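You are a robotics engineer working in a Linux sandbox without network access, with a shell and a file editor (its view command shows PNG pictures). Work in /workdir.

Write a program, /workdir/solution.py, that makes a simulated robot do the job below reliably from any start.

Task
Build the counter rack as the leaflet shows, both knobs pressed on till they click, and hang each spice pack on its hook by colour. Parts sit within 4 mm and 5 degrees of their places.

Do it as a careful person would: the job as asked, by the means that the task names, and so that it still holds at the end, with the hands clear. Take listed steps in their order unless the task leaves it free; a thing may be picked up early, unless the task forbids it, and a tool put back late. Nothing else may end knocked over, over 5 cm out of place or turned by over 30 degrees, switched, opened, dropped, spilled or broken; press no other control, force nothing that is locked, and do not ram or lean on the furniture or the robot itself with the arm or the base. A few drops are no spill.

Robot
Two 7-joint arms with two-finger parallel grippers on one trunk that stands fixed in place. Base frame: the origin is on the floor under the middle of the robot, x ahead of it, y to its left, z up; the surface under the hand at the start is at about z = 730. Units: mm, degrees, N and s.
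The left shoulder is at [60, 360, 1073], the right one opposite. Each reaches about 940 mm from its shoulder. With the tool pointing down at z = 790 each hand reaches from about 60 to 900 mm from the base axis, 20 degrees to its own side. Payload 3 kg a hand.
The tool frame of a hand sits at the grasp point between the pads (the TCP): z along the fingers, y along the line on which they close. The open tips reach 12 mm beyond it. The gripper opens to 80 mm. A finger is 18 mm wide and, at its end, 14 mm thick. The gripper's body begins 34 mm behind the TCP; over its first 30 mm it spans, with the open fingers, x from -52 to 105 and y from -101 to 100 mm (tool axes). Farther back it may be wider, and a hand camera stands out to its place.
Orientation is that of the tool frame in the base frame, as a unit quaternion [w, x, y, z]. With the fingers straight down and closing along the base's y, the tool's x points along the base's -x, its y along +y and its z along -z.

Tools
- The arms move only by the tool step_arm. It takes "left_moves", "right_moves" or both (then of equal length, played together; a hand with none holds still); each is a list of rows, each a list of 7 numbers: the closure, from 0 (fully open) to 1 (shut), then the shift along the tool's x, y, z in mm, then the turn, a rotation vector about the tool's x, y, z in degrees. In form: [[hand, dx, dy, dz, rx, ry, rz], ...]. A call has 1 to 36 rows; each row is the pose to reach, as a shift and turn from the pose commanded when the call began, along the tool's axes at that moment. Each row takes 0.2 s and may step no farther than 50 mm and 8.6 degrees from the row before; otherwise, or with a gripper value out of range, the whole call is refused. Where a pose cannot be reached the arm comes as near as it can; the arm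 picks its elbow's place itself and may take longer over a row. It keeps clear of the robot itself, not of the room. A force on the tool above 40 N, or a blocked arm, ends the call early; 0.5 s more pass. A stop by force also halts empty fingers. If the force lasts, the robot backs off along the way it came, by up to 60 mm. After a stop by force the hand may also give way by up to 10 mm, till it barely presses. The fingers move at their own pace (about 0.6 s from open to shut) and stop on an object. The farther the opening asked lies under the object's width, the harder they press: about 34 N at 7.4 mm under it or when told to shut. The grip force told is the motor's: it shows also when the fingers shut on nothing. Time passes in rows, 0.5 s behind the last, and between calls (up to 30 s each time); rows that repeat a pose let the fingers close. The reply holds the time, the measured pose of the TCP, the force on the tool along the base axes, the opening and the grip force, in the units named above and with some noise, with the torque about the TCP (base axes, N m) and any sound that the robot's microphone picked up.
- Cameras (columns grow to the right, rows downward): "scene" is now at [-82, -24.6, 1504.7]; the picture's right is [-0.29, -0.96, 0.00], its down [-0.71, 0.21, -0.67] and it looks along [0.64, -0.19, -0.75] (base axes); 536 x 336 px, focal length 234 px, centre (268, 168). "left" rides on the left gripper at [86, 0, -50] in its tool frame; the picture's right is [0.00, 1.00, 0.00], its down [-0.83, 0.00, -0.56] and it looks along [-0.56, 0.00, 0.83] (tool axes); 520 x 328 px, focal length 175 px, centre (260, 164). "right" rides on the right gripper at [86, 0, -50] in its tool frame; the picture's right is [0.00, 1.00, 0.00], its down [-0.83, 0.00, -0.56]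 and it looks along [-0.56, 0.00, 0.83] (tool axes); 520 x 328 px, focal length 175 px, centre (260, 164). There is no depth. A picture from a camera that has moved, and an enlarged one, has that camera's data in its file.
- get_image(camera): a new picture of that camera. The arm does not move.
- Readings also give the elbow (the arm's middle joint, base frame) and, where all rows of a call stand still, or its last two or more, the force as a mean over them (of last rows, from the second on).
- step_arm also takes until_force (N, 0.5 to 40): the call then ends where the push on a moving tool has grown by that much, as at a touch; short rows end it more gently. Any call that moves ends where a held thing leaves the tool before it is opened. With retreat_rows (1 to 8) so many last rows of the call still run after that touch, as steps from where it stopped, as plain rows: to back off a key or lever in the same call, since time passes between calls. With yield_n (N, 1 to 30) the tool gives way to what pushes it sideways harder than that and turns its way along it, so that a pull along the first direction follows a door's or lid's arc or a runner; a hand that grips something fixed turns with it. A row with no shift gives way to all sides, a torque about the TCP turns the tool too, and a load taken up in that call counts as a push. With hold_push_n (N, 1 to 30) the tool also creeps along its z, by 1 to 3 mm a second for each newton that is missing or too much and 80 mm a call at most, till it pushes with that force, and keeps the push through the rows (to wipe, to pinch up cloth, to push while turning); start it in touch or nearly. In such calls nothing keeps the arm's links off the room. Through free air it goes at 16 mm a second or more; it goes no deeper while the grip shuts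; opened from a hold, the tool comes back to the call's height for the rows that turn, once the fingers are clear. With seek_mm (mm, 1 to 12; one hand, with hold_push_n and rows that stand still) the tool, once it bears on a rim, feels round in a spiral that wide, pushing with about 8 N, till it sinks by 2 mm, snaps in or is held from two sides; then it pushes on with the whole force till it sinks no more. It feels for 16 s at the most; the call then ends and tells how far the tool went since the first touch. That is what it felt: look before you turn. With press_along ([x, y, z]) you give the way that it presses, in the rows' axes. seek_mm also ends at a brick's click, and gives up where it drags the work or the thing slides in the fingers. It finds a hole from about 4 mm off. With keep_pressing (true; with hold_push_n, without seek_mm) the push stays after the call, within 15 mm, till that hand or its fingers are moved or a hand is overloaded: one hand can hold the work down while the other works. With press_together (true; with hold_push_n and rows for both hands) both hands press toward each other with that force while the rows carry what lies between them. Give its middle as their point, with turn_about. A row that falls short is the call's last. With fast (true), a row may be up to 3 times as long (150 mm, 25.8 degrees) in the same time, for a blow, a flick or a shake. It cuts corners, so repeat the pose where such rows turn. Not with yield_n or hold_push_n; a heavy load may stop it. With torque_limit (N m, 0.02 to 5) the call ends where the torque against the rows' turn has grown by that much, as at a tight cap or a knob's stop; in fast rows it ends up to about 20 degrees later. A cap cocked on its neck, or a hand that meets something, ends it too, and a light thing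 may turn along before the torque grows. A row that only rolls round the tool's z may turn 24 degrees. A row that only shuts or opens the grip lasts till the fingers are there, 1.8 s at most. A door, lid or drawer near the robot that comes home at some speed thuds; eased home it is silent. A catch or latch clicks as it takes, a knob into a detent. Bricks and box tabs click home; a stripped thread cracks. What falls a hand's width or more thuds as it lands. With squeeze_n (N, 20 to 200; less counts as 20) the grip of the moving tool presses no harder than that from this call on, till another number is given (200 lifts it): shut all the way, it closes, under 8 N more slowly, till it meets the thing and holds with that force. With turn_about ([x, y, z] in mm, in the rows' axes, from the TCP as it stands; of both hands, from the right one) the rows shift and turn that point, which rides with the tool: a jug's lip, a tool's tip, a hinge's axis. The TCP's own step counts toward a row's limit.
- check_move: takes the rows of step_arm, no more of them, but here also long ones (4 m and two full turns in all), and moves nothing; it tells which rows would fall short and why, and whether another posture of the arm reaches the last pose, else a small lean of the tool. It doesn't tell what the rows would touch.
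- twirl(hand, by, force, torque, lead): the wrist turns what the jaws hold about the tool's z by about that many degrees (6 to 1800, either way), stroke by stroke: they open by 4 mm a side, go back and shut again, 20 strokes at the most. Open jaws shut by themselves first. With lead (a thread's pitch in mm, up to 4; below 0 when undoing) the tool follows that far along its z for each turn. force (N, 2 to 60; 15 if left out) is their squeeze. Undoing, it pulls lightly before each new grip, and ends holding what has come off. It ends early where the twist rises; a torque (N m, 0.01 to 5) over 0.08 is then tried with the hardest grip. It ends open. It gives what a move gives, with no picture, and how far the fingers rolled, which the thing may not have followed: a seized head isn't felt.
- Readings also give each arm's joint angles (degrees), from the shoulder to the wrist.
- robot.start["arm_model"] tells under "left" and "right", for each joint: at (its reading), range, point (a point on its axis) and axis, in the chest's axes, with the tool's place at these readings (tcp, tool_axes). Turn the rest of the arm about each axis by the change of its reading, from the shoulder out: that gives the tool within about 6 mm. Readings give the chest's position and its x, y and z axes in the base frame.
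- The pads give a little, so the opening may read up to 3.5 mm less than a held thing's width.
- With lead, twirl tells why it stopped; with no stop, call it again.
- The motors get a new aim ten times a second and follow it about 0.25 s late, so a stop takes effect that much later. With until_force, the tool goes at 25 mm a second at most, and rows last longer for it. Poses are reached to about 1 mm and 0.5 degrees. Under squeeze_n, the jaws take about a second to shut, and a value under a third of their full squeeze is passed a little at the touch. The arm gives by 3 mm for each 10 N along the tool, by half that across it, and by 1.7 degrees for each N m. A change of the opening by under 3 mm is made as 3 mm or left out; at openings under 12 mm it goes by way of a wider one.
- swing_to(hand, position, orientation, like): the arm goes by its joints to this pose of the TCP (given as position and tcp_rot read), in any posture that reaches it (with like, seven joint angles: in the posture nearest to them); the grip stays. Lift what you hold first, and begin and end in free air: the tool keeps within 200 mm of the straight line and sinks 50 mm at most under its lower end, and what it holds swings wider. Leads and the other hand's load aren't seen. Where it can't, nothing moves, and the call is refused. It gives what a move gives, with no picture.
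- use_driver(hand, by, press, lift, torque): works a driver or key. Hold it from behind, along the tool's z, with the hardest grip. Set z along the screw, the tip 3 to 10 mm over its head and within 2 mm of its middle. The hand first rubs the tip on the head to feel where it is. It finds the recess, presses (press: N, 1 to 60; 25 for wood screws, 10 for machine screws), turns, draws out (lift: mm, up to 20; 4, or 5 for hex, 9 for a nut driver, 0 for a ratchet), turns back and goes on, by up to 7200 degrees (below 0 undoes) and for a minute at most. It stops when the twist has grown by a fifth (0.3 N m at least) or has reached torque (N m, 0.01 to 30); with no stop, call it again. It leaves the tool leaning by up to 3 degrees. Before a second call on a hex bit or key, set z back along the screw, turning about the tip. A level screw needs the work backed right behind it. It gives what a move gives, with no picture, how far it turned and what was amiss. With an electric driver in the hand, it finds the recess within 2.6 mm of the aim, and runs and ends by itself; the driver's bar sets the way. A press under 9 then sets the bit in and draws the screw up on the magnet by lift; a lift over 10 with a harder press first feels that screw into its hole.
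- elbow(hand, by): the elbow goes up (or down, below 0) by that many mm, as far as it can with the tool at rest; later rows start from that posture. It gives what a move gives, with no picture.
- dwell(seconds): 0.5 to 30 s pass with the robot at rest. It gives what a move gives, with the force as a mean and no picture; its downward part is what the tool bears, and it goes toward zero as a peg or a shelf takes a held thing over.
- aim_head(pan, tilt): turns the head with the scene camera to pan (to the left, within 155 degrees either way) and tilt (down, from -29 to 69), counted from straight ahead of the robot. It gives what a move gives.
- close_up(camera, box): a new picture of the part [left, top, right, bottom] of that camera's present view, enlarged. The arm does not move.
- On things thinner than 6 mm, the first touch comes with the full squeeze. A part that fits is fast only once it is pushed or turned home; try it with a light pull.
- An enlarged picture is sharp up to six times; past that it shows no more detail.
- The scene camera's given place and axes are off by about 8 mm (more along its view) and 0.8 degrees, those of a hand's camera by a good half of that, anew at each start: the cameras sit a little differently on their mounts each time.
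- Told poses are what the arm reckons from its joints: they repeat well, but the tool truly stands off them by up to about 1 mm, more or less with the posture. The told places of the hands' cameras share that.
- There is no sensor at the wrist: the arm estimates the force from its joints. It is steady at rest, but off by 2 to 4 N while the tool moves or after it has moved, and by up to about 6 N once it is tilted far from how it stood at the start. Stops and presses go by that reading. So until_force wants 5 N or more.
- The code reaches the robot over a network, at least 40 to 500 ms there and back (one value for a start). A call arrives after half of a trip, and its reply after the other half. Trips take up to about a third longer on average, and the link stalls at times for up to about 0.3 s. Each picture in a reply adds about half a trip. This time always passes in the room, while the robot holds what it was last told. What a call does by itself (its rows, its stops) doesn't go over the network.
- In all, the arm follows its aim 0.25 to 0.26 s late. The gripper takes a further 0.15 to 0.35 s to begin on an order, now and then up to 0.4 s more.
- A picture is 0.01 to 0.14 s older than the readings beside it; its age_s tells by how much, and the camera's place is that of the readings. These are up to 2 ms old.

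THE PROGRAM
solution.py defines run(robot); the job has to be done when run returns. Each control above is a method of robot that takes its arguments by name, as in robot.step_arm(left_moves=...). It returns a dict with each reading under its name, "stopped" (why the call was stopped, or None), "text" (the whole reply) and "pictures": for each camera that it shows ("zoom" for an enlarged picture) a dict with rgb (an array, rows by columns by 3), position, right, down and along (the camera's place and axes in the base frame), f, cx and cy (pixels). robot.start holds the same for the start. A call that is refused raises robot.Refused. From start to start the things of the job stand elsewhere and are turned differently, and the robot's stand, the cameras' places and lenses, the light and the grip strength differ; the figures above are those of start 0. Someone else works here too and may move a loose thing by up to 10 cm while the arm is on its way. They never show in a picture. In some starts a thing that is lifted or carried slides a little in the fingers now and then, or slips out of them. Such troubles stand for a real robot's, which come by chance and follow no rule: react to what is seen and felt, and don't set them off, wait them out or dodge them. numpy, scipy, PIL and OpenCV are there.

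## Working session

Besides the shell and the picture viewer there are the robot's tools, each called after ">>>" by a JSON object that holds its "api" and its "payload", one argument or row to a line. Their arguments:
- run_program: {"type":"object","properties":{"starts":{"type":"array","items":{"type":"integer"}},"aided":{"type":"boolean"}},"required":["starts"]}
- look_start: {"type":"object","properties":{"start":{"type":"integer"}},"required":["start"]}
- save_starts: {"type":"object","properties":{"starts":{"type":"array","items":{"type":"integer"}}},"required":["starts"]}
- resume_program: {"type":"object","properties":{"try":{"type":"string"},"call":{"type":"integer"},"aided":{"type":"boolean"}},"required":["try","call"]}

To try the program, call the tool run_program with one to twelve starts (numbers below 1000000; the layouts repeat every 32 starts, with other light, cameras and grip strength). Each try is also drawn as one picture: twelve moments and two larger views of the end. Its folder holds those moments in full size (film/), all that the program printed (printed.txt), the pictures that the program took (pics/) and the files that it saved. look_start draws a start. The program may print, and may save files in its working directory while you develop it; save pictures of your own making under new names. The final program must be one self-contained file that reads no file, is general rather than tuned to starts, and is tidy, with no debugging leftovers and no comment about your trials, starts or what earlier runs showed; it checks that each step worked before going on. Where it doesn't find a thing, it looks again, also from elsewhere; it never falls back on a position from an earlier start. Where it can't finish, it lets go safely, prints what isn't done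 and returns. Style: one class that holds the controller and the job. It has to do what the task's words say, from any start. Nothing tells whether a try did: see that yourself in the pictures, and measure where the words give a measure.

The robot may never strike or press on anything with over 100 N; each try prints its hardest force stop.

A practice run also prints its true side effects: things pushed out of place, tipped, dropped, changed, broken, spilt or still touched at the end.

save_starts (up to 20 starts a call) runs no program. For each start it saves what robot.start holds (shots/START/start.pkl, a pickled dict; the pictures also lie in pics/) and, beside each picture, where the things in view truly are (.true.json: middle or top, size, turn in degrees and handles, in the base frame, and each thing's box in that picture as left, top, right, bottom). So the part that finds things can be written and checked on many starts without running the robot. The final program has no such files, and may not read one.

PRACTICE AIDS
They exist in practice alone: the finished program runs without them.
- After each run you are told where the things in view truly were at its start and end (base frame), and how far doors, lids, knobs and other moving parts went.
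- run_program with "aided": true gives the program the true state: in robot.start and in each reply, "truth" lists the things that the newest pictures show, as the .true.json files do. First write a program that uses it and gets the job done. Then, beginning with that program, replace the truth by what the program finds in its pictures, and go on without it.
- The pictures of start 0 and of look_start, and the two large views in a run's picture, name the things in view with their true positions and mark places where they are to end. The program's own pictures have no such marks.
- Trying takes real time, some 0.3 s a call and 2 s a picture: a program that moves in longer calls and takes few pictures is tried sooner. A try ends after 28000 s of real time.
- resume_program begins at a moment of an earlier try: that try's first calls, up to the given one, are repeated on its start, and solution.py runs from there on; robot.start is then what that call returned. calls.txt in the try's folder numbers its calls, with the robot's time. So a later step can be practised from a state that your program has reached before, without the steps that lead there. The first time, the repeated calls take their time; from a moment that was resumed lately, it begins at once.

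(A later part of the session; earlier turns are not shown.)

View /workdir/runs/042_start246/film.png

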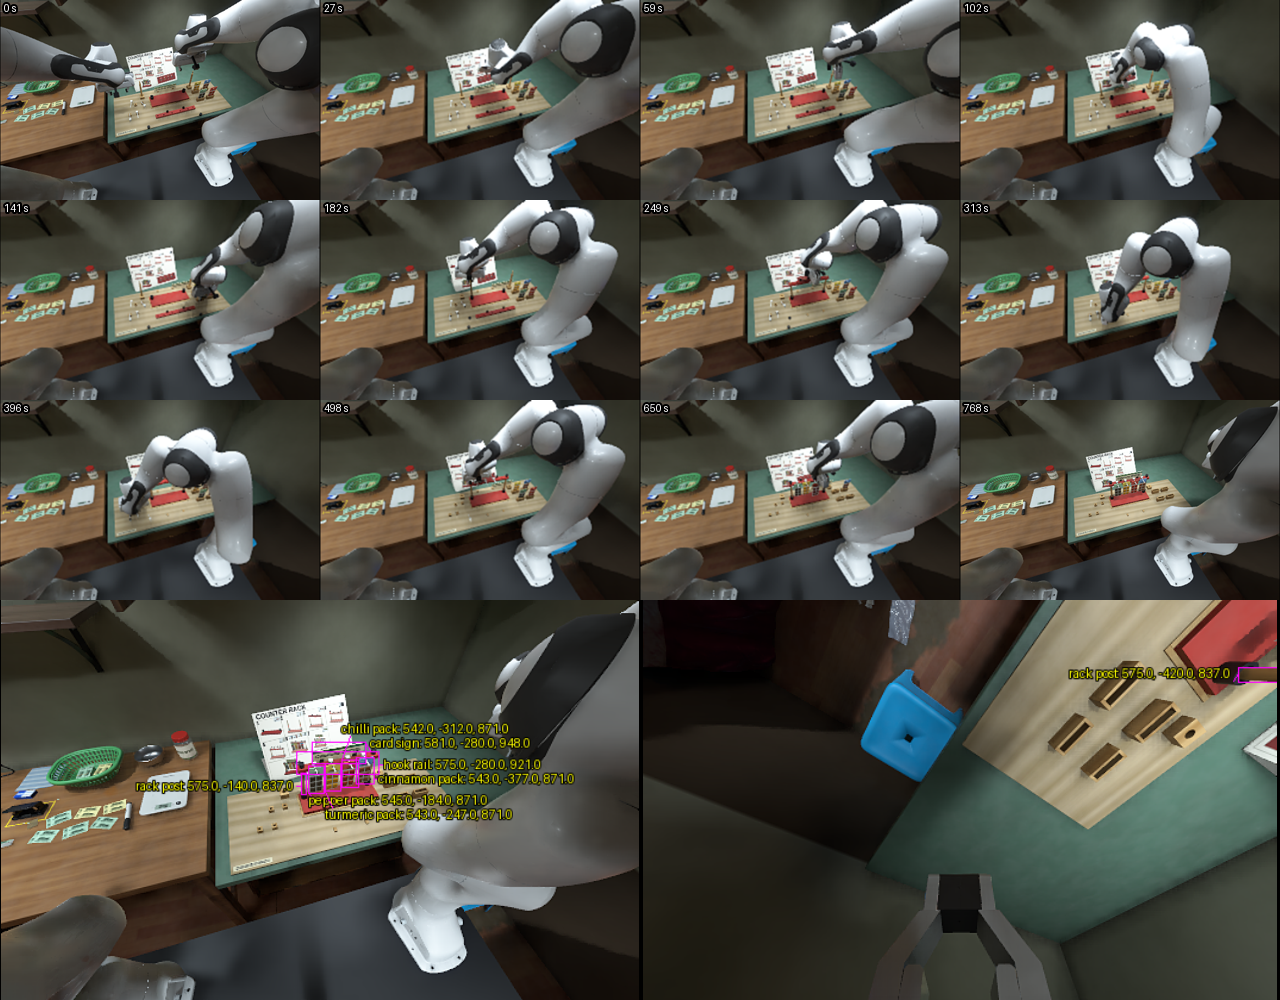

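```bash
cd /workdir; md5sum solution.py; wc -l solution.py; python3 -c "import ast;ast.parse(open('solution.py').read());print('ok')"; ls runs/042_start246 runs/042_start246/film
```

```text
6bcddb6c91dc503ddae608ca0bd474fc  solution.py
1999 solution.py
ok
runs/042_start246:
calls.txt
film
film.png
pics
printed.txt
solution.py

runs/042_start246/film:
00_0s.png
01_27s.png
02_59s.png
03_102s.png
04_141s.png
05_182s.png
06_249s.png
07_313s.png
08_396s.png
09_498s.png
10_650s.png
11_768s.png
```

```bash
cd /workdir/runs/042_start246; cat printed.txt | tail -30; grep -i -n click calls.txt | head; ls pics | grep png | tail -14
python3 - <<'E'
from PIL import Image
import glob
f=sorted(glob.glob('pics/*.png'))[-9:]
W=Image.new('RGB',(3*640,3*410))
for i,p in enumerate(f):
    im=Image.open(p).convert('RGB'); im.thumbnail((640,410)); s=min(640/im.width,410/im.height); im=im.resize((int(im.width*s),int(im.height*s)))
    W.paste(im,((i%3)*640,(i//3)*410))
W.save('/tmp/last246.png'); print(f)
E
```

```text
The rack is built and the packs hang on it.
527_zoom.png
529_zoom.png
531_zoom.png
532_zoom.png
540_zoom.png
541_zoom.png
545_zoom.png
546_zoom.png
555_zoom.png
556_zoom.png
564_zoom.png
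566_zoom.png
569_zoom.png
571_zoom.png
['pics/541_zoom.png', 'pics/545_zoom.png', 'pics/546_zoom.png', 'pics/555_zoom.png', 'pics/556_zoom.png', 'pics/564_zoom.png', 'pics/566_zoom.png', 'pics/569_zoom.png', 'pics/571_zoom.png']
```

View /tmp/last246.png

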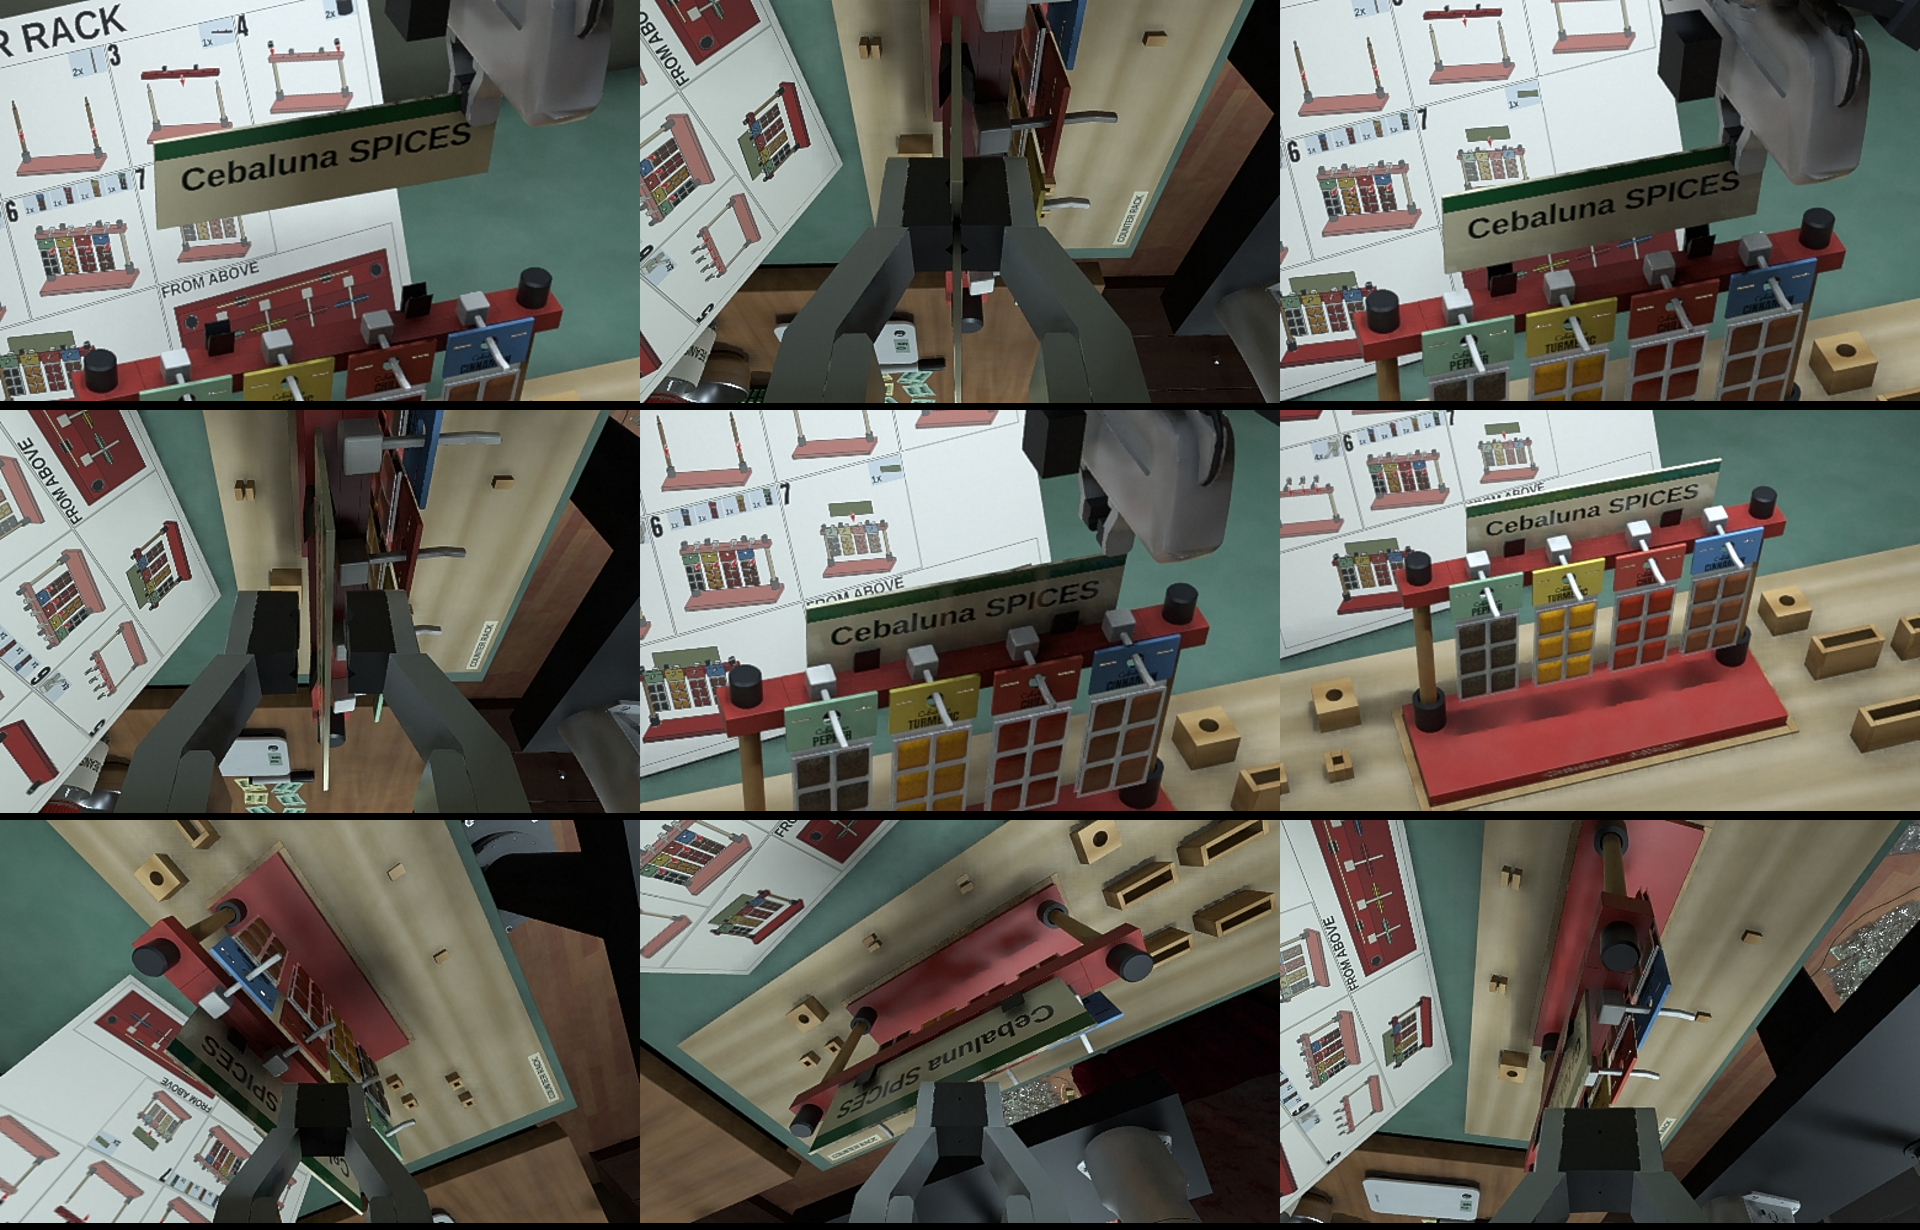

